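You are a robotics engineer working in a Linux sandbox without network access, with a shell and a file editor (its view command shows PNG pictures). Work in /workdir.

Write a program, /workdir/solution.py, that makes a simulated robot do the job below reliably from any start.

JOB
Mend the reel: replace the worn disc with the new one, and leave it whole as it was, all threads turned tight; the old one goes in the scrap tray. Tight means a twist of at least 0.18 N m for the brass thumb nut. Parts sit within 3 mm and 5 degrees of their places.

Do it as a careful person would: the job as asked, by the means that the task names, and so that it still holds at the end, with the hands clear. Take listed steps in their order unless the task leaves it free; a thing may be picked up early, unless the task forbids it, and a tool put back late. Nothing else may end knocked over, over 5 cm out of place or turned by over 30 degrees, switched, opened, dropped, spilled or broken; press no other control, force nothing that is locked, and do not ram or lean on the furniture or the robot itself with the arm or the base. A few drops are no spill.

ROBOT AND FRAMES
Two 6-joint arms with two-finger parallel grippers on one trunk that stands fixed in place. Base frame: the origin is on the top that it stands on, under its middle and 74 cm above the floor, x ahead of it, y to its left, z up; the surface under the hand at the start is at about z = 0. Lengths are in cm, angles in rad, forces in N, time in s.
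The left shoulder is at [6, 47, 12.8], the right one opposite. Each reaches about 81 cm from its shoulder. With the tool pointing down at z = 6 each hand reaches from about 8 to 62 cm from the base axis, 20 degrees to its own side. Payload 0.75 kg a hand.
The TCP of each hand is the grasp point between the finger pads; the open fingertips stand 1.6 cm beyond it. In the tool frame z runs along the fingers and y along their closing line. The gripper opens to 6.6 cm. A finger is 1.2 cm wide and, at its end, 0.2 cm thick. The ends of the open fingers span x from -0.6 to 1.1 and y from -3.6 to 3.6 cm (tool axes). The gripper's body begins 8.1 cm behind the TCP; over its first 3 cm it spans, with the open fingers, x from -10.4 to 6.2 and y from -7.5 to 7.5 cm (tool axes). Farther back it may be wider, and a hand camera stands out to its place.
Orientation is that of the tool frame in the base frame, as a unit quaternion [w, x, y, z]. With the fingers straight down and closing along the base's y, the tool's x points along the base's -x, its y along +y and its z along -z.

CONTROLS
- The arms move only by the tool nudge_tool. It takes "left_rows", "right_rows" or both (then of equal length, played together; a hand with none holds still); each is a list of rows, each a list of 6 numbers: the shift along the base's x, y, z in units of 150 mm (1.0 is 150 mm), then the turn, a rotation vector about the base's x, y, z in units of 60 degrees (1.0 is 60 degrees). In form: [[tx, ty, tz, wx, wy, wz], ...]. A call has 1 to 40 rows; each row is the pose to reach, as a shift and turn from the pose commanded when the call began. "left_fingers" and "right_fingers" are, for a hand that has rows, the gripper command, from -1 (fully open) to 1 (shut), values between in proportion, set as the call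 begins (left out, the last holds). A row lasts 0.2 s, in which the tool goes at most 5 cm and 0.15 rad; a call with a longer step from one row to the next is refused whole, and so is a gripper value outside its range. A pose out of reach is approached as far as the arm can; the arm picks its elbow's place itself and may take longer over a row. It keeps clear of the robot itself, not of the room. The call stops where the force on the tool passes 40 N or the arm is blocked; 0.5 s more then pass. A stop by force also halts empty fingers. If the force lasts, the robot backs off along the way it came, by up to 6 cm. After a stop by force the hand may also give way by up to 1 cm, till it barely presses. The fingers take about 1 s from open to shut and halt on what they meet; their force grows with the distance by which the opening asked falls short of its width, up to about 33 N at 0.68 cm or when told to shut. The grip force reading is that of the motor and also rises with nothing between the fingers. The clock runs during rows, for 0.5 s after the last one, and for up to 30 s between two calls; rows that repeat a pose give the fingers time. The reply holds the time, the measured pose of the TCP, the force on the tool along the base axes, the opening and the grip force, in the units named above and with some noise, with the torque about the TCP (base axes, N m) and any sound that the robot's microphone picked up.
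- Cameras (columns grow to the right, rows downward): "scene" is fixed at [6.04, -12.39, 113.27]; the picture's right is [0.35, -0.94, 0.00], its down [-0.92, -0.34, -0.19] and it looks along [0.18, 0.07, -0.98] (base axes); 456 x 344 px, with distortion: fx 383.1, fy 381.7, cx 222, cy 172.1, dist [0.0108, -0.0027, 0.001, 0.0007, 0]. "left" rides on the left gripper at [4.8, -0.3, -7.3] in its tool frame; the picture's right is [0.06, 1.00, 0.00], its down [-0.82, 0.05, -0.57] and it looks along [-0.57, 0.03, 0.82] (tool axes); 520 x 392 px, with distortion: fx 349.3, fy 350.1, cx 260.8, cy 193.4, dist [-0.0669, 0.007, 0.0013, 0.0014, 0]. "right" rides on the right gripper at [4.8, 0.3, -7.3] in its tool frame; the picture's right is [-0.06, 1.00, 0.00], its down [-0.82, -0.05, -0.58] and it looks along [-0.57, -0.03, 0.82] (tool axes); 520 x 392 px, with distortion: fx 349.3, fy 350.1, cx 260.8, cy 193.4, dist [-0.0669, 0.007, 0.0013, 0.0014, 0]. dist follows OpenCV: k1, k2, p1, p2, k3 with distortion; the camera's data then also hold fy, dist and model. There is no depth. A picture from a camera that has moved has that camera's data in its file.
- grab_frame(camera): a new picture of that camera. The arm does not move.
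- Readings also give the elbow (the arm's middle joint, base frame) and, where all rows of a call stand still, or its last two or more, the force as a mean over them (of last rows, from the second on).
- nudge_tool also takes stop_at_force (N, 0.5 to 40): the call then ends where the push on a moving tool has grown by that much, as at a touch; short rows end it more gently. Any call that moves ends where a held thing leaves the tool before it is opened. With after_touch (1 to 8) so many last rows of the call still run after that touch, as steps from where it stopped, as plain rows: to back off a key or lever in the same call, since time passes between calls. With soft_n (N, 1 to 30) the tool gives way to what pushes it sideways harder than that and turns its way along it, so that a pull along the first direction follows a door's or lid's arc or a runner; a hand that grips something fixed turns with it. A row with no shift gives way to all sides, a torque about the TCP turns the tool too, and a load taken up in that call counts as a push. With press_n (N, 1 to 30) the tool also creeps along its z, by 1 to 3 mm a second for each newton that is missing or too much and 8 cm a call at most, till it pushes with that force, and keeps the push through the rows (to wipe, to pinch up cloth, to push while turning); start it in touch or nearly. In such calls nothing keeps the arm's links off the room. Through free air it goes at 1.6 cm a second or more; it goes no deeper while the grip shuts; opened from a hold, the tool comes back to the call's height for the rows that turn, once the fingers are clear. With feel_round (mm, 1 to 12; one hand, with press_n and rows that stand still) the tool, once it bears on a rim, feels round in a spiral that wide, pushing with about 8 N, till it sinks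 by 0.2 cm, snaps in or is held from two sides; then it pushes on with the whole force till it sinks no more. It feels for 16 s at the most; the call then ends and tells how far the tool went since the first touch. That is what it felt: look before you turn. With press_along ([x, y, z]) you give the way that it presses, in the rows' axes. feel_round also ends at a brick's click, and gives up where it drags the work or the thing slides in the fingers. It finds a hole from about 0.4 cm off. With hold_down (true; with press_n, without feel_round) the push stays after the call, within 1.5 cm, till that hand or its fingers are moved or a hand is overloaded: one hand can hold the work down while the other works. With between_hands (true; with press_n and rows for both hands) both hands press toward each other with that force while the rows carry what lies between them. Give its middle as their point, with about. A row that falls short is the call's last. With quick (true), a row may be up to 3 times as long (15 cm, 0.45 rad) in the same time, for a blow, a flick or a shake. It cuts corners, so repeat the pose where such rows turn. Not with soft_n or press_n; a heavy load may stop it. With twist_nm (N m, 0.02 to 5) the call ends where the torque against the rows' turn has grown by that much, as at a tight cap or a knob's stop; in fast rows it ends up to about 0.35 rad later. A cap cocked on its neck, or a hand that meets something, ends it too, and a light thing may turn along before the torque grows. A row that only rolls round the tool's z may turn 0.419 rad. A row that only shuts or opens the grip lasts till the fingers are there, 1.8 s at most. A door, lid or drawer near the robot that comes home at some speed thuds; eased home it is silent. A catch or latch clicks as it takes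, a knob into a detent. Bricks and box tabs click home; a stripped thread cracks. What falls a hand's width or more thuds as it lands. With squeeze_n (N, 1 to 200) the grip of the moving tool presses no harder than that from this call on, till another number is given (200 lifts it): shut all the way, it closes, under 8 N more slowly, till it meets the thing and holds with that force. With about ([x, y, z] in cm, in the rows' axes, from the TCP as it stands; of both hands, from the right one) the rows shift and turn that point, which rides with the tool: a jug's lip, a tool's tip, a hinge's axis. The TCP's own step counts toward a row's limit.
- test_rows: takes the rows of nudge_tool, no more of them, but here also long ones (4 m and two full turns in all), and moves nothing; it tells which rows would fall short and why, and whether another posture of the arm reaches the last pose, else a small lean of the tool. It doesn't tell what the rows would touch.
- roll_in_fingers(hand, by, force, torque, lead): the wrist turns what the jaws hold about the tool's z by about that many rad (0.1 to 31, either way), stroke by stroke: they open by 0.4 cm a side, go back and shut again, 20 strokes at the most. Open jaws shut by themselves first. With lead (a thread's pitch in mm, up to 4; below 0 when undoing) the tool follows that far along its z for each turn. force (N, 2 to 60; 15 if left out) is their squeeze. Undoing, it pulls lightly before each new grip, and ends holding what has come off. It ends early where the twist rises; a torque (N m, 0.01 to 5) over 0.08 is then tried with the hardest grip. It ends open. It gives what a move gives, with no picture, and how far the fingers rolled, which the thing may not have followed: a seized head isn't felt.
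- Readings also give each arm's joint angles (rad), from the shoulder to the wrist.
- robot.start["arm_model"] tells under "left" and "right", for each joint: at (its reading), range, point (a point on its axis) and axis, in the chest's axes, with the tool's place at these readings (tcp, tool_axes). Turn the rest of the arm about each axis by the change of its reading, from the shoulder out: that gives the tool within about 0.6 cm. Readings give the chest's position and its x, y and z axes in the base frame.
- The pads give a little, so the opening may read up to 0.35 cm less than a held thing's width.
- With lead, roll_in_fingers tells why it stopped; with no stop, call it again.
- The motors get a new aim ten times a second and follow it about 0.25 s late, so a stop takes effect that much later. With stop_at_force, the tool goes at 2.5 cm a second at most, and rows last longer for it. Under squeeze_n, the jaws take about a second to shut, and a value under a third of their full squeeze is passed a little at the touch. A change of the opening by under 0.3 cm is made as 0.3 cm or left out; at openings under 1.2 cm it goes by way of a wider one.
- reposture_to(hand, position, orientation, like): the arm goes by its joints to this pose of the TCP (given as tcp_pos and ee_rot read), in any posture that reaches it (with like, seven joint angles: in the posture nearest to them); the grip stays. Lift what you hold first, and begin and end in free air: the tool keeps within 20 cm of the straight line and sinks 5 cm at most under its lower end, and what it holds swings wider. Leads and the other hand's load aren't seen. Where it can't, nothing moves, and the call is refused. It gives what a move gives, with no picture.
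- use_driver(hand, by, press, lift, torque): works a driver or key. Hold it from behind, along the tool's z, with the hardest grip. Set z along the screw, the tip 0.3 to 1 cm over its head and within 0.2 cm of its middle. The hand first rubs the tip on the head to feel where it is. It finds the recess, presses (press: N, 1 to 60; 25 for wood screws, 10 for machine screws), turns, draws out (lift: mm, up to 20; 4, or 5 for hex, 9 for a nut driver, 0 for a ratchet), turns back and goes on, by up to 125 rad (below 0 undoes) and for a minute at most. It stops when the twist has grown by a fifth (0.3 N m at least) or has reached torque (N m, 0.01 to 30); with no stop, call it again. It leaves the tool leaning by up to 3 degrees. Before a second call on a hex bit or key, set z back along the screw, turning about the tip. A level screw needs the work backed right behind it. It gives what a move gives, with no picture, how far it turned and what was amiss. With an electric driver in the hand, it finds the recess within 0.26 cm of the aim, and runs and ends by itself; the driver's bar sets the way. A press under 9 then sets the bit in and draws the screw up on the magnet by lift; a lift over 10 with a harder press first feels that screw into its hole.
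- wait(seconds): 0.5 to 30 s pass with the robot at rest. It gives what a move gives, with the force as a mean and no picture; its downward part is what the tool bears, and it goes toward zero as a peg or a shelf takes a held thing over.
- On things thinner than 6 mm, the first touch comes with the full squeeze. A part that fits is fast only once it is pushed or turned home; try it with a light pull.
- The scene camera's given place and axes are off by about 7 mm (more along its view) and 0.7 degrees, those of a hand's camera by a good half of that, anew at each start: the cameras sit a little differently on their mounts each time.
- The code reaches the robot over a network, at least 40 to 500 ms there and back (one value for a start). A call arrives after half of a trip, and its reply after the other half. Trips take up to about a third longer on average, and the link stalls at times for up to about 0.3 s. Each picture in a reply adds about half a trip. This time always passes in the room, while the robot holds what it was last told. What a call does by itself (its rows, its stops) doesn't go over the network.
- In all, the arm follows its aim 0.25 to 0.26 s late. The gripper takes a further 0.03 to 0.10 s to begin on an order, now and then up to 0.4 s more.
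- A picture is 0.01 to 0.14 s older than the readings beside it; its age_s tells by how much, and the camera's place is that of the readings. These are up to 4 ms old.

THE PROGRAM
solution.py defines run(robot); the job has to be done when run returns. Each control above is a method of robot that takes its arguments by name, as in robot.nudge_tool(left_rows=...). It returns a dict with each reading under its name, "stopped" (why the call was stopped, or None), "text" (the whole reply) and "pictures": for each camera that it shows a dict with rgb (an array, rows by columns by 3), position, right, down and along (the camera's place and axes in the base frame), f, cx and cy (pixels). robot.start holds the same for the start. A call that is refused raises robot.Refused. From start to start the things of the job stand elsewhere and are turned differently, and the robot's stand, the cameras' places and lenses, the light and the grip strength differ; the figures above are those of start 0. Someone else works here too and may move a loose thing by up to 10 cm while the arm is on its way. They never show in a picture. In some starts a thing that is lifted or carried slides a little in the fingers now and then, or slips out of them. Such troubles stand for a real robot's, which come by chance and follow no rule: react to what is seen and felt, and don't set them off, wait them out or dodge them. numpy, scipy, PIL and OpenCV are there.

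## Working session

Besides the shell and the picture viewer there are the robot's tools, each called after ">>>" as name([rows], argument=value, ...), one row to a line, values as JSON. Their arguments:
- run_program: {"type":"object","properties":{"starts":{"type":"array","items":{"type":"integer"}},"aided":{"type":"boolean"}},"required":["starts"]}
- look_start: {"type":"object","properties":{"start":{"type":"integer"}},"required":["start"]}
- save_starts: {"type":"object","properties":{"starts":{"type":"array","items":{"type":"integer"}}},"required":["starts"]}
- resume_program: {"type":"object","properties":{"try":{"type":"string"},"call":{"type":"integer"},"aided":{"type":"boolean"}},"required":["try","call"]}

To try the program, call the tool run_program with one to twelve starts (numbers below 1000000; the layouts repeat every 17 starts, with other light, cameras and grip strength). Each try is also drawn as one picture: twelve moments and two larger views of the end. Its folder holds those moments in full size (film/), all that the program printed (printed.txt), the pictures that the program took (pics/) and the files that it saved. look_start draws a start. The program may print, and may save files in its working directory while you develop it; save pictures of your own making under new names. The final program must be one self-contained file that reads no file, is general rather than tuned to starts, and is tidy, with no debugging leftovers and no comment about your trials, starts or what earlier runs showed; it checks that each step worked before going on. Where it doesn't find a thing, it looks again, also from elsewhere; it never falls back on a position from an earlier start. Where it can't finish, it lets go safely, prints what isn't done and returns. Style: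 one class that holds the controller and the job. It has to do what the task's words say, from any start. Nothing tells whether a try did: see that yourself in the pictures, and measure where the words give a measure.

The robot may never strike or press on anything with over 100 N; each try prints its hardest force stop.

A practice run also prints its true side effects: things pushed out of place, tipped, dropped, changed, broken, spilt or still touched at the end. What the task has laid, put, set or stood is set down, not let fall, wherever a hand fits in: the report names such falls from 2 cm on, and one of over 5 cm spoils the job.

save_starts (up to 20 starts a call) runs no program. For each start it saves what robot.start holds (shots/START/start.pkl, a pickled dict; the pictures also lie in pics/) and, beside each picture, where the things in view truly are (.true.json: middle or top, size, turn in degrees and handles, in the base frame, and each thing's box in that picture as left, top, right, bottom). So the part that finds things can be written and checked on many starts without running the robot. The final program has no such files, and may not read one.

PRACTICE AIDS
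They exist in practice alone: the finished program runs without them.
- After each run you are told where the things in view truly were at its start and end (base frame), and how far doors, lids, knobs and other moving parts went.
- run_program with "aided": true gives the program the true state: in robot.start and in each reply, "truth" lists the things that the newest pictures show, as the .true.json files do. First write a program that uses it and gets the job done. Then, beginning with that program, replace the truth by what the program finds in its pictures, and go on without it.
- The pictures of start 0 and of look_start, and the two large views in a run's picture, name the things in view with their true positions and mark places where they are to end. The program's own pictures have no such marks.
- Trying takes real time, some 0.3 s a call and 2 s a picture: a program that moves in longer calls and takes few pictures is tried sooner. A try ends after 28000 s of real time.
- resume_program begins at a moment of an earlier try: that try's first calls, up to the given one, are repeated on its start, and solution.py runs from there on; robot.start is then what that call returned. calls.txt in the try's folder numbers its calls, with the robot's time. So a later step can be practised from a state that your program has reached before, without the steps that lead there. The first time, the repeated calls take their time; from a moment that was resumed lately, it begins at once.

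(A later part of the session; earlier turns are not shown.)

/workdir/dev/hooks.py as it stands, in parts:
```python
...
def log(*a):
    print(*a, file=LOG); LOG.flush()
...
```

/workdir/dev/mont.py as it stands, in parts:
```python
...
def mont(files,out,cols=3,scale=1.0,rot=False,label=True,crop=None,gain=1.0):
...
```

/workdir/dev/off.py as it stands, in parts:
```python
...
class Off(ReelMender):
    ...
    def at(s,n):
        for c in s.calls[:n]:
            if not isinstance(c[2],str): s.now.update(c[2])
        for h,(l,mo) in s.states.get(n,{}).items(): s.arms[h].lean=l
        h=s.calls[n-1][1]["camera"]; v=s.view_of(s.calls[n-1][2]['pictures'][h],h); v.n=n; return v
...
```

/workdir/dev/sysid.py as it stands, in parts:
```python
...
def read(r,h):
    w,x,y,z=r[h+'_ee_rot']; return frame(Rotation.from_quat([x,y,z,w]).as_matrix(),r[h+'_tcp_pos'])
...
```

```bash
cd /workdir && sed -n 680,1002p dev/core.py
```

```text
    def pick(self, hand, part):
        """Takes a part from where it lies and lifts it clear."""
        tilt = part.tilt
        self.sight(hand, part)
        if part.tilt != tilt:
            raise RuntimeError(f'the {part.name} has turned over')
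        if part is self.new and 1.5 < part.pose[2, 3] < 2.7:
            self.block = part.pose[:3, 3]
        goal = self.grasp_of(hand, part)
        lift = STUD + .7 - part.seat if self.on_reel(part) else 2.
        self.fingers(hand, part.gape)
        self.go(hand, shifted(goal, (3 if tilt else 2) * UP), .15)
        if self.slide(hand, shifted(goal, .3 * UP), .4, force=9) > .3:
            part.misses += 1
            raise RuntimeError(f'the fingers do not get down round the {part.name}')
        self.go(hand, goal, .12)
        self.grip(hand, part)
        if self.slide(hand, shifted(self.pose(hand), lift * UP), .5, .1, 20) > .3:
            raise RuntimeError(f'the {part.name} does not come up')

    def set_down(self, hand, position, yaw=0.):
        """Lowers the held part until something bears it; tells whether that is at about the height of position."""
        self.go(hand, self.holding_at(hand, position + 1.8 * UP, yaw))
        return .1 < self.slide(hand, self.holding_at(hand, position - 1.3 * UP, yaw), slack=.2) < 2.4

    def park(self, hand, hands=None):
        """Puts the held part on the table where the hands can get it."""
        part = self.arms[hand].part
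        for _ in range(3):
            place = self.free_place(part, hands or [hand])
            self.travel(hand, self.holding_at(hand, place + 6 * UP))
            if not part.tilt:
                self.in_hand(hand)
            if self.set_down(hand, place):
                return self.release(hand, 2)
            self.taken.append((place, 8))
        raise RuntimeError(f'the {part.name} found no rest on the table')

    def fetch(self, hand, part):
        """Gets a part into the hand; the other hand passes it over the table where this one cannot reach it."""
        if not self.reaches(hand, part.pose[:3, 3] * [1, 1, 0] + 12 * UP):
            self.pick(OTHER[hand], part)
            self.park(OTHER[hand], OTHER)
        self.pick(hand, part)

    # ---- the nut ----

    def wind(self, angle=None):
        """Turns the right wrist to that reading, or else back to where the camera looks ahead."""
        joints = self.now['right_joint angles']
        self.roll('right', (joints[0] if angle is None else angle) - joints[6])

    def take_hold(self, height, squeeze=None):
        """Grips the nut on its stud, where its foot is at that height."""
        self.nut.pose = shifted(self.reel.pose, height * UP)
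        self.go('right', self.tool_at(self.nut.pose[:3, 3] + UP * self.nut.grip[2], yaw_of(self.pose('right'))), .14)
        self.grip('right', self.nut, squeeze)

    def comes_off(self):
        """Pulls lightly at the held nut; lifts it clear if it follows, and lets it back if the thread holds it."""
        start, force = self.pose('right')[2, 3], self.now['right_wrist_force'][2]
        up, pulled = np.r_[UP, 0, 0, 0], np.zeros(6)
        for pull in (.3 * up + 1.5 * self.lead('right', up), .4 * up, .5 * up, .5 * up):
            self.nudge('right', pull, rest=2)
            pulled += pull
            if self.pose('right')[2, 3] > start + .7:
                self.rise('right', start + 2.3)
                self.wind()
                self.arms['right'].held = inv(self.tool_at(self.nut.grip))
                return True
            if self.now['right_wrist_force'][2] < force - 10:
                break
        self.nudge('right', -pulled)
        return False

    def unscrew(self):
        self.sight('right', self.reel)
        self.fingers('right', self.nut.gape)
        height = np.clip(self.height(self.nut), self.nut.seat, STUD)
        self.tight = False
        for _ in range(14):
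            self.wind(STROKE / 2)
            self.take_hold(height)
            self.roll('right', -STROKE)
            height = min(STUD, height + PITCH * STROKE / 2 / np.pi)
            if height > STUD - .25 and self.comes_off():
                return
            self.release('right')
        raise RuntimeError('the nut does not come off')

    def twist_of_step(self):
        return self.roll('right', .04, rest=6)['right_wrist_torque'][2]

    def tighten(self, height):
        """Turns the nut on by small steps in the hardest grip; returns the twist reached beyond the wrist's friction."""
        self.wind(-1)
        friction = np.mean([self.twist_of_step() for _ in range(5)][1:])
        self.take_hold(height)
        twists, reached = [0.], 0.
        while reached < TIGHT + .04 and len(twists) < 15:
            twists.append(self.twist_of_step() - friction)
            reached = max(reached, np.mean(twists[-2:]))
        return reached

    def screw(self):
        """Runs the nut down in a light grip until it bears, and tightens it."""
        self.fingers('right', self.nut.gape)
        height = np.clip(self.height(self.nut), self.nut.seat, STUD - .1)
        for stroke in range(12):
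            self.wind(-STROKE / 2)
            self.take_hold(height, 12)
            if stroke == 0:
                self.nudge('right', np.r_[-.3 * UP, 0, 0, 0], rest=1)
            bears = self.roll('right', STROKE, .2, twist_nm=.1)['stopped']
            if stroke == 0 and self.comes_off():
                raise RuntimeError('the nut has not caught the thread')
            height = max(self.nut.seat, height - PITCH * STROKE / 2 / np.pi)
            self.release('right')
            if bears or stroke > 7:
                if self.tighten(height) > TIGHT:
                    self.tight = True
                    return self.check('right', self.nut)
                self.release('right')
        self.nut.lost = True
        raise RuntimeError('the nut does not draw tight')

    # ---- the job ----

    def height(self, part):
        return part.pose[2, 3] - self.reel.pose[2, 3]

    def on_reel(self, part):
        return part.pose is not None and norm((part.pose - self.reel.pose)[:2, 3]) < min(.8 * part.radius, 2) and \
            self.height(part) + part.mouth < STUD + .5

    def stack(self):
        """The parts on the spindle, from the bottom up."""
        return [part for part in self.parts if self.on_reel(part)]

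    def seated(self, part):
        if part is self.spool and abs(half_turn(yaw_of(part.pose) - yaw_of(self.reel.pose) - self.spool_yaw)) > .06:
            return False
        off = abs(self.height(part) - part.seat)
        return (not self.tight or off < .55) if part is self.nut else off < .4

    def scrapped(self):
        return (abs(apply(inv(self.tray.pose), self.worn.pose[:3, 3])) < [3, 4, 1.5]).all()

    def look_round(self):
        """Finds the things and the free table, and notes how the parts sit on the reel."""
        for hand in OTHER:
            self.rise(hand, 33)
        views = [self.survey(hand, y) for hand, y in SURVEY]
        self.map_table(views)
        for thing in (self.reel, self.new, self.tray):
            self.find(thing, views)
        self.block = self.new.pose[:3, 3]
        self.stock_reel()
        view = self.sight('right', self.reel)
        self.reel.turns = (0,)
        self.stock_reel()
        pose = self.search(view, SPOOL + KNOBS, self.spool.pose, 0, turns=self.spool.turns).pose
        self.spool.pose = upright(pose[:3, 3], yaw_of(self.fit(view, SPOOL + KNOBS, pose, [.1, .1, .1, .01, .01, .1]).pose))
        self.spool_yaw = yaw_of(self.spool.pose) - yaw_of(self.reel.pose)

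    def stock_reel(self):
        for part in (self.worn, self.spool, self.nut):
            part.pose = shifted(self.reel.pose, part.seat * UP)

    def thread(self, part):
        """Leads the held part's hole onto the spindle and down it."""
        def at(height):
            yaw = yaw_of(self.reel.pose) + self.spool_yaw - yaw_of(frame(DOWN) @ self.arms['right'].held)
            return self.holding_at('right', self.reel.pose[:3, 3] + height * UP, half_turn(yaw) * (part is self.spool))
        rim = STUD - part.mouth
        self.travel('right', at(STUD + 1.6))
        view = self.in_hand('right')
        if part is not self.spool and not self.measure(view, self.reel, 1):
            raise RuntimeError('the spindle is not to be seen')
        self.go('right', at(rim + 1.6), .08, 6)
        if part is self.nut:
            for _ in range(3):
                if .5 < self.slide('right', at(rim - 1)) < 1.5:
                    self.in_hand('right')
                    if part.pose[2, 2] > np.cos(.09) and norm((part.pose - self.reel.pose)[:2, 3]) < .3:
                        return
                self.slide('right', at(rim + 1), .4, force=15)
            raise RuntimeError('the nut does not settle on the stud')
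        if self.slide('right', at(rim - .8)):
            self.nudge('right', np.zeros(6), rest=2, press_n=5, feel_round=4)
        aside = self.miss('right', at(0))[:3] * [-1, -1, 0]
        self.slide('right', shifted(at(part.seat + .8), aside), .4, .1, 10)
        if not .5 < self.slide('right', shifted(at(part.seat - 1), aside), slack=.15) < 1.5:
            raise RuntimeError(f'the {part.name} does not go down the spindle')

    def check(self, hand, part):
        """Lets go of the part and measures from above how it lies."""
        self.release(hand, 3 if self.on_reel(part) else 2.8)
        part.lost = True
        self.rise(hand, 13 if self.on_reel(part) else 8)
        self.fingers(hand, 6.6)
        if self.on_reel(part):
            self.go(hand, self.tool_at(self.reel.pose[:3, 3] + 13.5 * UP))
        view = self.look(hand)
        if self.on_reel(part):
            self.measure(view, self.reel, 1)
        if part is self.nut:
            self.measure(view, self.spool, .4)
        if not self.measure(view, part, 1.4):
            raise RuntimeError(f'the {part.name} is not where it was put')

    def put_on(self, part):
        self.fetch('right', part)
        self.thread(part)
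        self.check('right', part)

    def take_off(self, part):
        if part is self.worn:
            return self.scrap()
        if part is self.nut:
            self.unscrew()
        else:
            self.pick('right', part)
        self.park('right')

    def hand_for(self, thing):
        return 'right' if self.reaches('right', thing.pose[:3, 3] * [1, 1, 0] + 13 * UP) else 'left'

    def scrap(self):
        hand = self.hand_for(self.tray)
        self.sight(hand, self.tray)
        self.fetch(hand, self.worn)
        place, yaw = apply(self.tray.pose, (0, 0, .4)), np.clip(half_turn(yaw_of(self.tray.pose)), -.6, .6)
        self.travel(hand, self.holding_at(hand, place + 4.5 * UP, yaw))
        view = self.in_hand(hand)
        tones, shown = self.tones(view, apply(self.tray.pose, np.vstack([ring(3.6, .4), ring(2.8, .4)])))
        if self.is_red(tones[shown]).mean() < .8 or not self.set_down(hand, place, yaw):
            raise RuntimeError('the scrap tray is not under the hand')
        self.check(hand, self.worn)

    def clear_away(self, part):
        """Moves a dropped part to the bare table; a fallen nut is turned toward upright on the way."""
        hand = self.hand_for(part)
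        self.pick(hand, part)
        self.park(hand)
        self.sight(hand, part)

    def free_hands(self):
        """Lets go of what a setback has left in the fingers, where it is safe."""
        for hand, arm in self.arms.items():
            if arm.part and self.on_reel(arm.part) and \
                    (not self.comes_off() if arm.part is self.nut else self.seated(arm.part)):
                self.release(hand)
            elif arm.part:
                self.slide(hand, shifted(self.pose(hand), UP * max(1, STUD + .7 - self.height(arm.part))), .5, .1, 20)
                self.park(hand)
            if self.now[hand + '_width'] < 6:
                self.fingers(hand, min(6.6, self.now[hand + '_width'] + 1))
                self.rise(hand, 13)
                self.fingers(hand, 6.6)
        if abs(yaw_of(self.pose('right'))) > 1.6:
            self.wind()

    def step(self):
        """Does the next thing that the state of the parts asks for; tells whether the job is done."""
        if self.spool_yaw is None:
            self.look_round()
        wanted, stack = self.parts[1:], self.stack()
        lost = [part for part in self.parts if part.lost]
        astray = [part for part in (self.nut, self.spool) if part.tilt or (self.height(part) > 1.4 and not self.on_reel(part))]
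        if lost:
            self.find(lost[0])
            self.sight(self.hand_for(lost[0]), lost[0])
        elif astray:
            self.clear_away(astray[0])
        elif not all(part is due and self.seated(part) for part, due in zip(stack, wanted)):
            self.take_off(stack[-1])
        elif not self.scrapped():
            self.scrap()
        elif len(stack) < len(wanted):
            self.put_on(wanted[len(stack)])
        elif not self.tight:
            self.screw()
        else:
            return True
        return False

    def undone(self):
        if self.spool_yaw is None:
            return ['the whole job']
        jobs = [(self.scrapped(), 'the worn disc is not in the scrap tray'), (self.tight, 'the nut is not tight')]
        jobs += [(self.on_reel(part) and self.seated(part), f'the {part.name} is not in its place') for part in self.parts[1:]]
        return [words for done, words in jobs if not done]

    def run(self):
        setbacks, clear = [], True
        for _ in range(45):
            try:
                if not clear:
                    self.free_hands()
                    clear = True
                if self.step():
                    break
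            except (RuntimeError, self.robot.Refused) as error:
                print('Setback:', error)
                clear = False
                setbacks.append(str(error).split(':')[0])
                if setbacks.count(setbacks[-1]) > (2 if 'stopped' in setbacks[-1] else 5):
                    break
            except LookupError as error:
                print('Giving up:', error)
                break
        for leave in [self.free_hands] + [lambda hand=hand: self.stand_by(hand) for hand in OTHER]:
            try:
                leave()
            except (RuntimeError, LookupError, self.robot.Refused) as error:
                print('Setback:', error)
        undone = self.undone()
        print('Not done: ' + '; '.join(undone) if undone else 'The reel is mended.')


def run(robot):
    ReelMender(robot).run()
```

```bash
cd /workdir && cat dev/hooks.py dev/full.py dev/e12.py dev/off.py dev/ed.py dev/l.sh dev/ctx.sh dev/calls.py dev/mont.py
```

```text
# ======== development only ========
import pickle, traceback, time, functools
np.set_printoptions(precision=2, suppress=True, linewidth=200)
def deg(x): return np.r_[x[:3], np.degrees(x[3:])]
class Recorder:
    def __init__(s, robot):
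        s.r = robot; s.start = robot.start; s.Refused = robot.Refused; s.calls = []
    def __getattr__(s, name):
        def f(**kw):
            try: rep = getattr(s.r, name)(**kw)
            except s.r.Refused as e:
                s.calls.append((name, kw, 'REFUSED ' + str(e))); raise
            s.calls.append((name, kw, rep)); return rep
        return f
LOG = open('log.txt', 'w')
def log(*a):
    print(*a, file=LOG); LOG.flush()
def short(a): return a.name if hasattr(a, 'name') else str(a) if isinstance(a, (str, float, int)) else '.'
class DevMender(ReelMender):
    shots = 0; states = {}
    def n(s): return len(s.robot.calls)
    def state(s, tag, h='right'):
        l = s.now
        log('#%d' % s.n(), tag, '| t', l['t'], 'p', l[h + '_tcp_pos'], 'yaw %.1f' % np.degrees(yaw_of(s.pose(h))), 'F', l[h + '_wrist_force'], 'T', l[h + '_wrist_torque'], 'q6', l[h + '_joint angles'][6], 'w', l[h + '_width'], 'gf', l[h + '_gripper_force'], s.tr(s.arms[h].part))
    def call(s, control, **kw):
        rep = super().call(control, **kw)
        keys = ('t:', 'left', 'right', 'chest', 'taken', 'truth', 'stops so far')
        extra = [l for l in rep['text'].split('\n') if not l.startswith(keys)]
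        if extra: log('#%d' % s.n(), '!', control, extra)
        if control == 'grab_frame': s.states[s.n()] = {h: (a.lean, a.mount) for h, a in s.arms.items()}
        return rep
    def go(s, hand, goal, *a, **kw):
        n = s.n(); super().go(hand, goal, *a, **kw)
        if s.n() > n: log('#%d' % s.n(), '  go', hand[0], goal[:3, 3], 'n', s.n() - n, 'miss', deg(gap(goal, s.pose(hand))))
    def slide(s, hand, goal, *a, **kw):
        n = s.n(); r = super().slide(hand, goal, *a, **kw)
        P = [c[2] for c in s.robot.calls[n:]]
        log('#%d' % s.n(), '  slide', hand[0], goal[:3, 3], 'left %.2f' % r, 'F', s.now[hand + '_wrist_force'], s.tr(s.arms[hand].part))
        log('      ~', ' '.join('%d,%d,%d/%.0f' % (*np.round((p[hand + '_tcp_pos'] - goal[:3, 3]) * 100), p[hand + '_wrist_force'][2]) for p in P))
        return r
    def look(s, hand):
        v = super().look(hand); v.n = s.n(); return v
    def fit(s, view, shape, pose, doubt):
        r = super().fit(view, shape, pose, doubt)
        if getattr(s, 'quiet', 0): return r
        log('#%d' % view.n, '  fit', len(shape) if isinstance(shape, list) else 'T%d' % np.degrees(np.arccos(shape.lie[2, 2])), r.pose[:3, 3], 'yaw %.1f' % np.degrees(yaw_of(r.pose)), 'z', np.degrees(r.pose[:2, 2]).round(1), 'm %.2f s %.2f' % (r.match, r.seen))
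        im = view.rgb[:, :, ::-1].astype(np.uint8).copy(); T = inv(view.camera) @ r.pose
        uv = s.project(view, apply(T, s.outline(shape, inv(T)[:3, 3])[0]))
        for (u, v), ok in zip(uv, s.in_sight(view, uv)):
            if ok: im[int(round(v)), int(round(u))] = (0, 255, 0); im[int(round(v)), int(round(u)) + 1] = (0, 255, 0)
        s.shots += 1; cv2.imwrite('fit_%03d_%03d.jpg' % (view.n, s.shots), im, [cv2.IMWRITE_JPEG_QUALITY, 93])
        return r
    def spot(s, view, thing):
        s.quiet = 1
        try: r = super().spot(view, thing)
        finally: s.quiet = 0
        if r[0]: log('#%d' % view.n, '  spot', thing.name, '%.2f' % r[0], r[1][:3, 3])
        return r
    def twist_of_step(s):
        r = super().twist_of_step(); t = s.truth('nut'); s.tw = getattr(s, 'tw', '') + ' %.2f/%d' % (r, t['yaw'] if t else 0); return r
    def tighten(s, height):
        s.tw = ''; r = super().tighten(height); log('#%d' % s.n(), '  tighten %.2f:' % r, s.tw); return r
    def truth(s, name):
        for t in s.now.get('truth', []):
            if t['name'] == name or t['name'].endswith(' ' + name): return t
    def tr(s, part):
        t = part and s.truth(part.name)
        return 'TRUE %s yaw %s tilt %s' % (t['centre'], t['yaw'], t['tilt']) if t else ''
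    def in_hand(s, hand):
        v = super().in_hand(hand); H = s.arms[hand].held
        log('#%d' % s.n(), '  held', H[:3, 3], 'tilt', np.degrees(H[:2, 2]).round(1), s.tr(s.arms[hand].part)); return v
def traced(name):
    def f(s, *a, **kw):
        log('#%d' % s.n(), '>', name, *map(short, a), 't', s.now['t'])
        try: return getattr(ReelMender, name)(s, *a, **kw)
        except (RuntimeError, LookupError) as e:
            if not getattr(e, 'told', 0): log('#%d' % s.n(), '! SETBACK in', name, e); e.told = 1
            raise
    setattr(DevMender, name, f)
for name in 'find sight pick park unscrew screw thread put_on scrap free_hands check clear_away'.split():
    if hasattr(ReelMender, name): traced(name)
def run(robot):
    rec = Recorder(robot); m = DevMender(rec)
    try: script(m)
    except Exception: log(traceback.format_exc()); raise
    finally:
        pickle.dump((rec.start, rec.calls, m.arms, m.states), open('rec.pkl', 'wb'))
def script(m): m.run()
def script(m):
    rng = np.random.default_rng(int(abs(m.now['right_tcp_pos'][0] * 1000 + m.now['left_tcp_pos'][1] * 100)))
    plan = {'worn disc': 1, 'new disc': 1, 'spool': int(rng.integers(1, 3))}; seen = {}
    go = m.go
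    def go2(hand, goal, *a, **kw):
        part = m.arms[hand].part; here = m.pose(hand)
        if part and norm((goal - here)[:2, 3]) > 7:
            seen[part.name] = seen.get(part.name, 0) + 1
            if seen[part.name] == plan.get(part.name):
                f = rng.uniform(0, 1); go(hand, shifted(here, f * (goal - here)[:3, 3]), 2)
                part.lost, m.arms[hand].part = True, None
                m.fingers(hand, part.width + 1.5); m.call('wait', seconds=1.5); m.look(hand)
                print('drop', part.name, '%.2f' % f, part.pose[:3, 3], m.tr(part), 't', m.now['t']); log('!!! DROP', part.name, m.tr(part))
                raise RuntimeError('test drop ' + part.name)
        go(hand, goal, *a, **kw)
    m.go = go2
    def stop(): raise LookupError('test ends before the screwing')
    put_on = m.put_on
    m.put_on = lambda part: stop() if part is m.nut else put_on(part)
    m.run()
import pickle,sys,numpy as np,cv2
sys.path.insert(0,'/workdir/dev')
from core import *
from mont import mont
np.set_printoptions(precision=2,suppress=True,linewidth=200)
class Off(ReelMender):
    def __init__(s,run):
        s.st,s.calls,arms,*rest=pickle.load(open(run+"/rec.pkl","rb")); s.states=rest[0] if rest else {}
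        super().__init__(Data(start=s.st,Refused=Exception))
        for h in arms: s.arms[h].mount=arms[h].mount; s.arms[h].lean=arms[h].lean
    def survey_views(s):
        ns=[n for n,c in enumerate(s.calls,1) if c[0]=='grab_frame' and (s.calls[n-2][0]=='grab_frame' or 'fingers' not in str(s.calls[n-2][1].keys()))][:4]
        vs=[s.at(n) for n in ns]; s.map_table(vs); return vs
    def at(s,n):
        for c in s.calls[:n]:
            if not isinstance(c[2],str): s.now.update(c[2])
        for h,(l,mo) in s.states.get(n,{}).items(): s.arms[h].lean=l
        h=s.calls[n-1][1]["camera"]; v=s.view_of(s.calls[n-1][2]['pictures'][h],h); v.n=n; return v
    def truth(s,name):
        for t in s.now.get('truth', []):
            if t['name'] == name: return t
    def draw(s,v,shape,pose,scale=1,gain=1.3,box=None):
        im=cv2.resize(np.clip(v.rgb[:,:,::-1]*gain,0,255).astype(np.uint8),None,fx=scale,fy=scale,interpolation=cv2.INTER_CUBIC)
        T=inv(v.camera)@pose; uv=s.project(v,apply(T,s.outline(shape,inv(T)[:3,3],.2)[0]))
        for p in uv[s.in_sight(v,uv)]: cv2.circle(im,tuple(((p+.5)*scale-.5).round().astype(int)),1,(0,255,0),-1)
        if box:
            c=((s.project(v,apply(T,[box[:3]]))[0]+.5)*scale).astype(int); r=box[3]
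            im=cv2.copyMakeBorder(im,r,r,r,r,0)[c[1]:c[1]+2*r,c[0]:c[0]+2*r]
        return im[::-1,::-1].copy()
def refine(data,model,G,keys,rounds=5,doubt=(1,1,1,.05,.05,.05)):
    """data: list of Data(m,v,pose)"""
    for outer in range(rounds):
        A=np.diag(np.full(len(keys),1/.2**2)); b=np.zeros(len(keys)); S=model(Data(**G)); M=[]
        for d in data:
            m,v=d.m,d.v; r=m.fit(v,S,d.pose,doubt); d.pose=r.pose; M.append(r.match); T=inv(v.camera)@r.pose; eye=inv(T)[:3,3]
            def allpts(S):
                pc=[(p,t,np.full(len(p),k)) for k,s in enumerate(S) for p,t in m.solid_edges(s,eye,.3)]
                return list(map(np.concatenate,zip(*pc)))
            P,D,I=allpts(S); ok=np.ones(len(P),bool)
            for k,s in enumerate(S):
                if 'h' not in s[-1]: ok&=(I==k)|~m.hides(s,eye,P)
            uv,n=m.normals(v,T,P,D); ok&=m.in_sight(v,uv); uv,n=uv[ok],n[ok]; L=5 if outer<2 else 3
            of,st=m.edges(v,uv,n,L); c=(np.minimum(st,.15)**.7*np.exp(-1.4*(of/L)**2)).argmax(1)[:,None]
            o=np.take_along_axis(of,c,1)[:,0]; w=np.minimum(np.take_along_axis(st,c,1)[:,0]/.05,1)/(1+(o/(L/3))**2)
            Jp=np.stack([((m.project(v,apply(T@twist(e),P[ok]))-uv)*n).sum(1)/1e-4 for e in np.eye(6)*1e-4],1)
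            try: Jg=np.stack([((m.project(v,apply(T,allpts(model(Data(**{**G,k:G[k]+1e-5})))[0][ok]))-uv)*n).sum(1)/1e-5 for k in keys],1)
            except IndexError: continue
            Hpp=Jp.T@(Jp*w[:,None])+np.diag(1/np.square(doubt)); Hpg=Jp.T@(Jg*w[:,None]); K=np.linalg.solve(Hpp,Hpg)
            A+=Jg.T@(Jg*w[:,None])-Hpg.T@K; b+=Jg.T@(w*o)-K.T@(Jp.T@(w*o))
        for k,x in zip(keys,np.linalg.solve(A,b)): G[k]=round(float(G[k]+x),3)
    print(G,'match %.2f'%np.mean(M)); return model(Data(**G))
import re
class Ed:
    def __init__(s,f='/workdir/dev/core.py'): s.f=f; s.s=open(f).read()
    def rep(s,a,b):
        assert s.s.count(a)==1,(s.s.count(a),a); s.s=s.s.replace(a,b)
    def method(s,name,new):
        m=re.search(r'    def %s\(self.*?(?=\n    def |\n    # ----|\n    @static|\n\ndef |\Z)'%name,s.s,re.S); assert m,name
        s.s=s.s[:m.start()]+(new.strip('\n')+'\n' if new else '')+s.s[m.end()+(0 if new else 1):]
    def save(s): open(s.f,'w').write(s.s)
#!/bin/bash
# show the log of the newest run
d=$(ls -d /workdir/runs/*_start${1:-*} | sort | tail -1); echo $d; sed 's/  */ /g; s/\[ /[/g; s/ \]/]/g' $d/log.txt
#!/bin/bash
# context of the first setback(s): run dir, lines before, lines after, count
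sed 's/  */ /g; s/\[ /[/g; s/ \]/]/g; s/TRUE//' $1/log.txt | grep -m${4:-1} -B${2:-8} -A${3:-6} "SETB" | cut -c1-210
import pickle,numpy as np,sys
sys.path.insert(0,'/workdir/dev')
from core import *
np.set_printoptions(precision=2,suppress=True,linewidth=200)
st,calls,*_=pickle.load(open(sys.argv[1]+'/rec.pkl','rb'))
h=sys.argv[4] if len(sys.argv)>4 else 'right'
for n in range(int(sys.argv[2]),min(len(calls),int(sys.argv[3]))+1):
    name,kw,r=calls[n-1]
    a={k.replace(h+'_',''):(str(np.array(v[-1])*([15]*3+[60]*3)),len(v)) if k.endswith('rows') else v for k,v in kw.items()}
    if isinstance(r,str): print(n,name,a,r); continue
    ex=[l for l in r['text'].split('\n') if not l.startswith(('t:','left','right','truth','chest','taken'))]
    if h+'_tcp_pos' not in r: print(n,name); continue
    print(n,name[:5],' '.join(f'{k}={v}' for k,v in a.items()),'|',r['t'],r[h+'_tcp_pos'],'F',r[h+'_wrist_force'],'Tz',r[h+'_wrist_torque'][2],'w',r[h+'_width'],'gf',r[h+'_gripper_force'],'q6',r[h+'_joint angles'][6],*ex)
import sys, cv2, numpy as np
def mont(files,out,cols=3,scale=1.0,rot=False,label=True,crop=None,gain=1.0):
    ims=[]
    for f in files:
        im=cv2.imread(f) if isinstance(f,str) else f
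        if crop: im=im[crop[1]:crop[3],crop[0]:crop[2]]
        if rot: im=im[::-1,::-1].copy()
        if gain!=1: im=np.clip(im*gain,0,255).astype(np.uint8)
        if scale!=1: im=cv2.resize(im,None,fx=scale,fy=scale,interpolation=cv2.INTER_CUBIC if scale>1 else cv2.INTER_AREA)
        im=im.copy()
        if label and isinstance(f,str): cv2.putText(im,'/'.join(f.split('/')[-2:]).replace('.png',''),(4,14),0,0.45,(0,255,255),1)
        ims.append(im)
    H=max(i.shape[0] for i in ims);W=max(i.shape[1] for i in ims)
    ims=[cv2.copyMakeBorder(i,0,H-i.shape[0],0,W-i.shape[1],0) for i in ims]
    while len(ims)%cols: ims.append(np.zeros_like(ims[0]))
    cv2.imwrite(out,np.vstack([np.hstack(ims[i:i+cols]) for i in range(0,len(ims),cols)]))
if __name__=='__main__':
    import argparse
    a=argparse.ArgumentParser();a.add_argument('files',nargs='+');a.add_argument('-o',default='viz/m.png');a.add_argument('-c',type=int,default=3);a.add_argument('-s',type=float,default=1);a.add_argument('-r',action='store_true');a.add_argument('-g',type=float,default=1);a.add_argument('--crop',type=int,nargs=4)
    a=a.parse_args();mont(a.files,a.o,a.c,a.s,a.r,crop=a.crop,gain=a.g)
```

```bash
cd /workdir && for i in 0 1 2 3 4 5 6 7; do echo "== $i"; cat runs/026_start$i/printed.txt | cut -c1-170 | head -14; done; ls runs/026_start0 | head -20; ls runs/026_start0/film
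```

```text
== 0
drop worn disc 0.42 [30.22 -9.5  11.43]  t 332.2
Setback: test drop worn disc
drop new disc 0.24 [21.58 -0.17 11.34]  t 482.3
Setback: test drop new disc
drop spool 0.80 [ 28.78 -20.39  11.05] TRUE [30.4, -29.3, 3.7] yaw -105.0 tilt 14 t 615.2
Setback: test drop spool
Giving up: the spool is nowhere to be seen
Not done: the nut is not tight; the spool is not in its place; the nut is not in its place
== 1
drop spool 0.93 [ 22.71 -31.87  11.47] TRUE [22.5, -32.0, 2.5] yaw -93.0 tilt 0 t 251.4
Setback: test drop spool
drop worn disc 0.23 [ 11.63 -16.67  11.15]  t 329.6
Setback: test drop worn disc
Setback: the fingers do not get down round the worn disc
Setback: the right hand was stopped: stopped in row 3 (right hand): the force on the tool passed its limit at 43 N (the readings are from after the stop); the commanded p
drop new disc 0.45 [12.96  3.43 11.56] TRUE [12.9, 0.8, 1.5] yaw -102.0 tilt 29 t 645.2
Setback: test drop new disc
Setback: the new disc was not where it had been
Setback: the new disc was not where it had been
Setback: the new disc was not where it had been
Setback: the new disc was not where it had been
Setback: the new disc was not where it had been
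Setback: the new disc was not where it had been
== 2
drop worn disc 0.00 [ 23.08 -31.76  11.34] TRUE [27.3, -31.1, 3.9] yaw -58.0 tilt 180 t 335.8
Setback: test drop worn disc
drop new disc 0.71 [ 23.83 -23.13  12.46]  t 544.3
Setback: test drop new disc
Setback: the new disc was not where it had been
Setback: the new disc was not where it had been
Setback: the new disc was not where it had been
Setback: the new disc was not where it had been
Setback: the new disc was not where it had been
Setback: the new disc was not where it had been
Not done: the nut is not tight; the new disc is not in its place; the spool is not in its place; the nut is not in its place
== 3
drop spool 0.71 [ 20.21 -12.61  10.86] TRUE [23.7, -5.3, 2.5] yaw -74.0 tilt 0 t 251.9
Setback: test drop spool
drop worn disc 0.37 [ 13.44 -16.36  10.48] TRUE [10.9, -3.3, 0.5] yaw -8.0 tilt 0 t 330.7
Setback: test drop worn disc
Setback: the worn disc slipped out of the fingers
Setback: the right hand did not get to [ 23. -36.  32.]
drop new disc 0.33 [17.29 -4.04 12.4 ] TRUE [17.5, -4.5, 2.3] yaw -91.0 tilt 60 t 529.5
Setback: test drop new disc
Setback: the new disc was not where it had been
Setback: the new disc was not where it had been
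Setback: the new disc was not where it had been
Setback: the new disc was not where it had been
Setback: the new disc was not where it had been
Setback: the new disc was not where it had been
== 4
Setback: the nut slipped out of the fingers
Setback: the right hand was stopped: stopped in row 4 (right hand): the force on the tool passed its limit at 51 N (the readings are from after the stop); the commanded p
Setback: the nut slipped out of the fingers
drop spool 0.76 [ 22.69 -11.89  10.78] TRUE [23.0, -11.8, 2.5] yaw -92.0 tilt 0 t 337.6
Setback: test drop spool
drop worn disc 0.19 [ 14.83 -21.71  10.96] TRUE [15.8, -18.6, 2.4] yaw -8.0 tilt 90 t 408.1
Setback: test drop worn disc
Setback: the left hand did not get to [23. 35. 32.]
Setback: the left hand did not get to [23. 35. 32.]
Setback: the left hand did not get to [23. 35. 32.]
Setback: the left hand did not get to [23. 35. 32.]
Setback: the left hand did not get to [23. 35. 32.]
Setback: the left hand did not get to [23. 35. 32.]
Not done: the worn disc is not in the scrap tray; the nut is not tight; the new disc is not in its place; the spool is not in its place; the nut is not in its place
== 5
Setback: the nut slipped out of the fingers
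Setback: the nut was not where it had been
Setback: the nut was not where it had been
Setback: the nut was not where it had been
Setback: the nut was not where it had been
Setback: the nut has turned over
Setback: the nut slipped out of the fingers
drop spool 0.52 [ 22.64 -23.62  10.97] TRUE [24.2, -23.8, 2.7] yaw -92.0 tilt 2 t 849.1
Setback: test drop spool
drop worn disc 0.77 [ 32.66 -21.62  11.09] TRUE [32.6, -21.9, 3.3] yaw -86.0 tilt 0 t 921.4
Setback: test drop worn disc
drop new disc 0.33 [ 33.43 -15.32  12.42] TRUE [33.5, -15.4, 1.8] yaw -84.0 tilt 0 t 1039.8
Setback: test drop new disc
Setback: the fingers do not get down round the new disc
== 6
drop worn disc 0.84 [24.16 -1.81 10.76] TRUE [24.5, -1.8, 0.5] yaw -91.0 tilt 0 t 319.9
Setback: test drop worn disc
drop new disc 0.62 [ 31.12 -18.55  12.55] TRUE [31.1, -12.8, 0.5] yaw 93.0 tilt 180 t 469.6
Setback: test drop new disc
drop spool 0.81 [ 26.16 -23.44  11.62] TRUE [21.0, -18.6, 4.1] yaw -104.0 tilt 20 t 593.9
Setback: test drop spool
Giving up: the spool is nowhere to be seen
Not done: the nut is not tight; the spool is not in its place; the nut is not in its place
== 7
drop spool 0.12 [ 23.09 -26.78  11.37] TRUE [22.4, -22.8, 4.4] yaw -101.0 tilt 25 t 226.5
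Setback: test drop spool
Setback: the spool was not where it had been
Setback: the spool was not where it had been
Setback: the spool was not where it had been
Setback: the spool was not where it had been
Setback: the spool was not where it had been
Setback: the spool was not where it had been
Not done: the worn disc is not in the scrap tray; the nut is not tight; the new disc is not in its place; the spool is not in its place; the nut is not in its place
calls.txt
film
film.png
fit_022_001.jpg
fit_022_002.jpg
fit_022_003.jpg
fit_025_004.jpg
fit_025_005.jpg
fit_025_006.jpg
fit_025_007.jpg
fit_028_008.jpg
fit_031_009.jpg
fit_085_010.jpg
fit_085_011.jpg
fit_085_012.jpg
fit_085_013.jpg
fit_101_014.jpg
fit_101_015.jpg
fit_101_016.jpg
fit_103_017.jpg
00_0s.png
01_25s.png
02_69s.png
03_95s.png
04_120s.png
05_175s.png
06_220s.png
07_307s.png
08_380s.png
09_471s.png
10_649s.png
11_690s.png
```

```bash
cd /workdir && python dev/calls.py runs/026_start1 222 230 | cut -c1-260; python dev/calls.py runs/026_start4 74 98 | cut -c1-260; grep -n "^#\(7[0-9]\|8[0-9]\|9[0-9]\) " runs/026_start4/log.txt | sed 's/  */ /g' | cut -c1-170
```

```text
222 nudge rows=('[-0.13  0.58 -1.71  3.37 -1.18  0.34]', 5) | 412.5 [11.3, -11.63, 10.68] F [0.4, 1.9, 0.0] Tz -0.01 w 6.61 gf 0.0 q6 1.506
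223 grab_frame
224 nudge rows=('[ 3.05  0.16 -6.52 -0.65  0.29 -0.09]', 7) | 415.1 [14.13, -11.63, 4.36] F [-0.3, -0.5, 2.1] Tz -0.01 w 6.61 gf 0.1 q6 1.445
225 grab_frame
226 nudge rows=('[0. 0. 0. 0. 0. 0.]', 5) fingers=-1.0 | 417.3 [14.16, -11.58, 4.35] F [0.5, 0.7, 0.2] Tz 0.01 w 6.61 gf 0.0 q6 1.445
227 nudge rows=('[ 0.35 -0.08 -1.02 -5.39  1.67 57.  ]', 12) | 420.5 [13.64, -12.19, 3.7] F [-7.9, -11.4, 15.9] Tz -0.48 w 6.61 gf 0.0 q6 0.445
228 nudge rows=('[ 0.87  0.53 -0.37  1.25 -1.47  0.8 ]', 5) | 421.8 [13.68, -12.15, 3.69] F [0.5, -0.4, 0.2] Tz 0.03 w 6.61 gf 0.1 q6 0.443 stops so far: 1, the hardest at 43 N stopped in row 3 (right hand): the force on the tool passed its limit at 43 N (the 
229 nudge left_rows=('[0. 0. 0. 0. 0. 0.]', 5) left_fingers=-1.0 | 423.6 [13.68, -12.16, 3.7] F [-0.1, 1.3, -0.7] Tz 0.05 w 6.61 gf 0.0 q6 0.443 stops so far: 1, the hardest at 43 N
230 nudge rows=('[ 0.   0.  11.3  0.   0.   0. ]', 8) | 425.9 [13.66, -11.96, 14.8] F [-0.4, 1.3, -1.0] Tz -0.02 w 6.61 gf 0.1 q6 0.412 stops so far: 1, the hardest at 43 N
74 nudge rows=('[  0.     0.     0.     7.14  -6.37 297.78]', 18) | 168.6 [12.52, -27.11, 10.71] F [0.6, 0.9, 0.8] Tz -0.06 w 2.9 gf 32.7 q6 -2.588
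75 nudge rows=('[ 0.07  0.16  0.62  0.64 -0.25 -0.16]', 3) | 169.8 [12.53, -27.24, 11.03] F [0.5, 0.8, -3.7] Tz -0.04 w 2.9 gf 33.1 q6 -2.594
76 nudge rows=('[0.  0.  0.4 0.  0.  0. ]', 3) | 171.0 [12.51, -27.28, 11.32] F [0.0, 0.6, -3.2] Tz -0.05 w 2.9 gf 33.2 q6 -2.594
77 nudge rows=('[0.  0.  0.5 0.  0.  0. ]', 3) | 172.2 [12.5, -27.31, 11.84] F [-0.2, -0.3, -3.9] Tz -0.02 w 2.9 gf 33.0 q6 -2.594
78 nudge rows=('[0.   0.   1.17 0.   0.   0.  ]', 5) | 173.6 [12.54, -27.13, 13.18] F [-0.5, -1.2, -2.8] Tz 0.05 w 0.0 gf 15.9 q6 -2.594 stopped in row 5 (right hand): the held thing left the tool; the commanded pose is now the measured one
79 nudge rows=('[0. 0. 0. 0. 0. 0.]', 5) fingers=0.696969696969697 | 175.4 [12.61, -27.12, 13.19] F [1.1, 0.9, 0.6] Tz 0.02 w 1.0 gf 0.0 q6 -2.59
80 nudge rows=('[0. 0. 0. 0. 0. 0.]', 5) fingers=-1.0 | 177.8 [12.52, -27.12, 13.18] F [-0.3, -0.8, 0.1] Tz 0.0 w 6.55 gf 0.1 q6 -2.592
81 nudge rows=('[   0.      0.      0.     -5.44    3.67 -218.71]', 13) | 181.1 [12.42, -27.22, 13.02] F [-1.5, -0.9, -0.9] Tz 0.05 w 6.55 gf 0.1 q6 1.201
82 nudge rows=('[ 4.58 -2.78 18.98  0.76 30.71 -0.4 ]', 11) | 183.9 [17.18, -29.69, 32.13] F [-1.0, -0.1, -1.0] Tz -0.07 w 6.55 gf 0.1 q6 0.843
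83 grab_frame
84 nudge rows=('[0. 0. 0. 0. 0. 0.]', 5) fingers=-1.0 | 186.7 [17.19, -29.69, 32.13] F [-0.8, 0.0, -0.2] Tz -0.05 w 6.55 gf 0.1 q6 0.843
85 nudge rows=('[ -7.77   3.17 -12.64   0.38 -32.2    0.54]', 10) | 189.3 [9.38, -26.67, 19.53] F [0.1, 2.2, 1.2] Tz -0.01 w 6.55 gf 0.1 q6 1.386
86 grab_frame
87 nudge rows=('[ 3.13 -0.51 -5.15 -0.75  0.85  0.01]', 7) | 192.1 [12.6, -27.13, 14.34] F [0.7, 0.3, -0.1] Tz 0.01 w 6.55 gf 0.0 q6 1.215
88 grab_frame
89 nudge rows=('[0. 0. 0. 0. 0. 0.]', 5) fingers=-1.0 | 194.1 [12.6, -27.15, 14.33] F [1.0, 0.6, 0.4] Tz 0.03 w 6.55 gf 0.1 q6 1.215
90 nudge rows=('[-4.59  0.03  5.48  0.71  0.11  0.1 ]', 7) | 196.1 [7.95, -27.19, 19.58] F [-0.3, -0.5, -1.4] Tz 0.0 w 6.55 gf 0.0 q6 1.442
91 grab_frame
92 nudge rows=('[ 2.92  0.   -5.8  -0.41  0.22  0.12]', 7) | 198.5 [10.75, -27.08, 13.99] F [-1.1, 0.3, -0.1] Tz -0.09 w 6.55 gf 0.1 q6 1.286
93 grab_frame
94 nudge rows=('[0. 0. 0. 0. 0. 0.]', 5) fingers=-0.27272727272727293 | 200.6 [10.71, -27.08, 13.98] F [-1.0, 0.1, 0.7] Tz 0.0 w 4.15 gf 0.1 q6 1.286
95 nudge rows=('[  0.     0.     0.    -1.49   2.05 -75.24]', 5) | 202.2 [10.95, -27.04, 14.07] F [1.1, 3.9, 0.1] Tz 0.07 w 4.15 gf 0.1 q6 2.583
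96 nudge rows=('[ 1.5  -0.07 -3.24 -1.06 -0.12  0.03]', 6) | 203.5 [11.68, -27.17, 12.2] F [-1.2, -2.4, 2.5] Tz 0.05 w 4.12 gf 0.0 q6 2.538 stops so far: 1, the hardest at 51 N stopped in row 4 (right hand): the force on the tool passed its limit at 51 N (the 
97 nudge rows=('[0. 0. 0. 0. 0. 0.]', 5) fingers=-0.5515151515151517 | 205.4 [11.75, -27.12, 12.2] F [-0.4, 0.1, 0.7] Tz -0.01 w 5.12 gf 0.1 q6 2.538 stops so far: 1, the hardest at 51 N
98 nudge rows=('[0. 0. 0. 0. 0. 0.]', 5) fingers=-1.0 | 207.2 [11.76, -27.13, 12.18] F [-0.8, -2.1, 0.7] Tz -0.01 w 6.6 gf 0.1 q6 2.538 stops so far: 1, the hardest at 51 N
36:#72 go r [ 12.51 -27.12 10.74] n 1 miss [0.01 0.06 0.08 0.04 0.1 0.65]
37:#78 ! nudge_tool ['stopped in row 5 (right hand): the held thing left the tool; the commanded pose is now the measured one']
38:#78 ! SETBACK in unscrew the nut slipped out of the fingers
39:#78 > free_hands t 173.6
40:#81 > find nut t 181.1
41:#82 go r [ 17. -30. 32.] n 1 miss [-0.18 -0.31 -0.13 0.7 -0.67 1.14]
42:#83 spot nut 0.81 [ 12.42 -26.52 7.69]
43:#83 > sight right nut t 183.9
44:#85 go r [ 9.42 -26.52 19.49] n 1 miss [ 0.04 0.15 -0.04 -0.85 0.76 -0.02]
45:#86 fit 5 [ 12.49 -27.16 8.58] yaw -0.0 z [ 0.1 -0.1] m 0.93 s 1.00
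46:#86 fit T48 [ 12.98 -27.21 8.35] yaw 176.3 z [0.1 0. ] m 0.79 s 1.00
47:#86 fit T89 [ 12.3 -26.36 7.84] yaw 100.4 z [-0. 0.] m 0.75 s 1.00
48:#86 fit T180 [ 12.45 -23.31 6.53] yaw 0.0 z [-0.1 -0.1] m 0.45 s 1.00
49:#87 go r [ 12.51 -27.18 14.38] n 1 miss [-0.09 -0.05 0.04 0.57 -0.05 0.12]
50:#88 fit 5 [ 12.41 -27.09 9.17] yaw -0.0 z [ 0.2 -0.1] m 0.94 s 1.00
51:#88 fit T48 [ 13.01 -27. 8.35] yaw -160.1 z [0. 0.] m 0.54 s 1.00
52:#88 fit T89 [ 12.3 -27.24 8.66] yaw 59.9 z [0.1 0.2] m 0.57 s 1.00
53:#88 fit T180 [ 12.54 -27.12 8.65] yaw 0.0 z [0.1 0. ] m 0.56 s 1.00
54:#88 > unscrew t 192.1
55:#88 > sight right reel t 192.1
56:#90 go r [ 8.01 -27.12 19.81] n 1 miss [ 0.06 0.07 0.23 -0.06 0.48 0.1 ]
57:#91 fit 21 [ 12.46 -27.31 -0. ] yaw 0.0 z [-0.3 0.4] m 0.94 s 0.79
58:#92 go r [ 10.87 -27.19 13.78] n 1 miss [ 0.12 -0.11 -0.21 -0.05 -0.15 -0.46]
59:#93 fit 21 [ 12.47 -27.12 -0.02] yaw -0.5 z [-0.1 0. ] m 0.89 s 0.73
60:#96 ! nudge_tool ['stopped in row 4 (right hand): the force on the tool passed its limit at 51 N (the readings are from after the stop); the commanded pose is now the 
61:#96 ! SETBACK in unscrew the right hand was stopped: stopped in row 4 (right hand): the force on the tool passed its limit at 51 N (the readings are from after the sto
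62:#96 > free_hands t 203.5
63:#98 > unscrew t 207.2
64:#98 > sight right reel t 207.2
```

```bash
cd /workdir && python - <<'E'
import sys; sys.path.insert(0,'dev')
from off import *
ims=[]
for i in (0,1,2,3,4,6,7):
    m=Off('runs/026_start%d'%i)
    ns=[n for n,c in enumerate(m.calls,1) if c[0]=='grab_frame']
    L=open('runs/026_start%d/log.txt'%i).read().split('\n')
    k=[j for j,l in enumerate(L) if l.startswith('!!! DROP')][-1]
    n0=int(L[k+1].split()[0][1:])
    after=[n for n in ns if n>=n0]
    print(i,n0,[(n,m.calls[n-1][1]['camera'][0],np.round(m.calls[n-2][2][m.calls[n-1][1]['camera']+'_tcp_pos']).astype(int).tolist()) for n in after[:8]])
    for n in (after[1],after[2] if i not in (0,4,6) else after[0]):
        v=m.at(n); im=np.clip(v.rgb[::-1,::-1,::-1]*1.2,0,255).astype(np.uint8).copy(); cv2.putText(im,'%d #%d'%(i,n),(5,20),0,.6,(0,255,255),2); ims.append(im)
mont(ims,'viz/m.png',4,.9)
E
```

```text
0 398 [(398, 'r', [29, -20, 16]), (402, 'r', [17, -30, 32]), (404, 'r', [17, -9, 32]), (407, 'l', [17, 11, 31]), (409, 'l', [17, 29, 33]), (411, 'r', [22, -36, 32]), (413, 'r', [23, -15, 31]), (416, 'l', [23, 17, 32])]Traceback (most recent call last):
  File "<stdin>", line 11, in <module>
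KeyError: 'left_tcp_pos'
```

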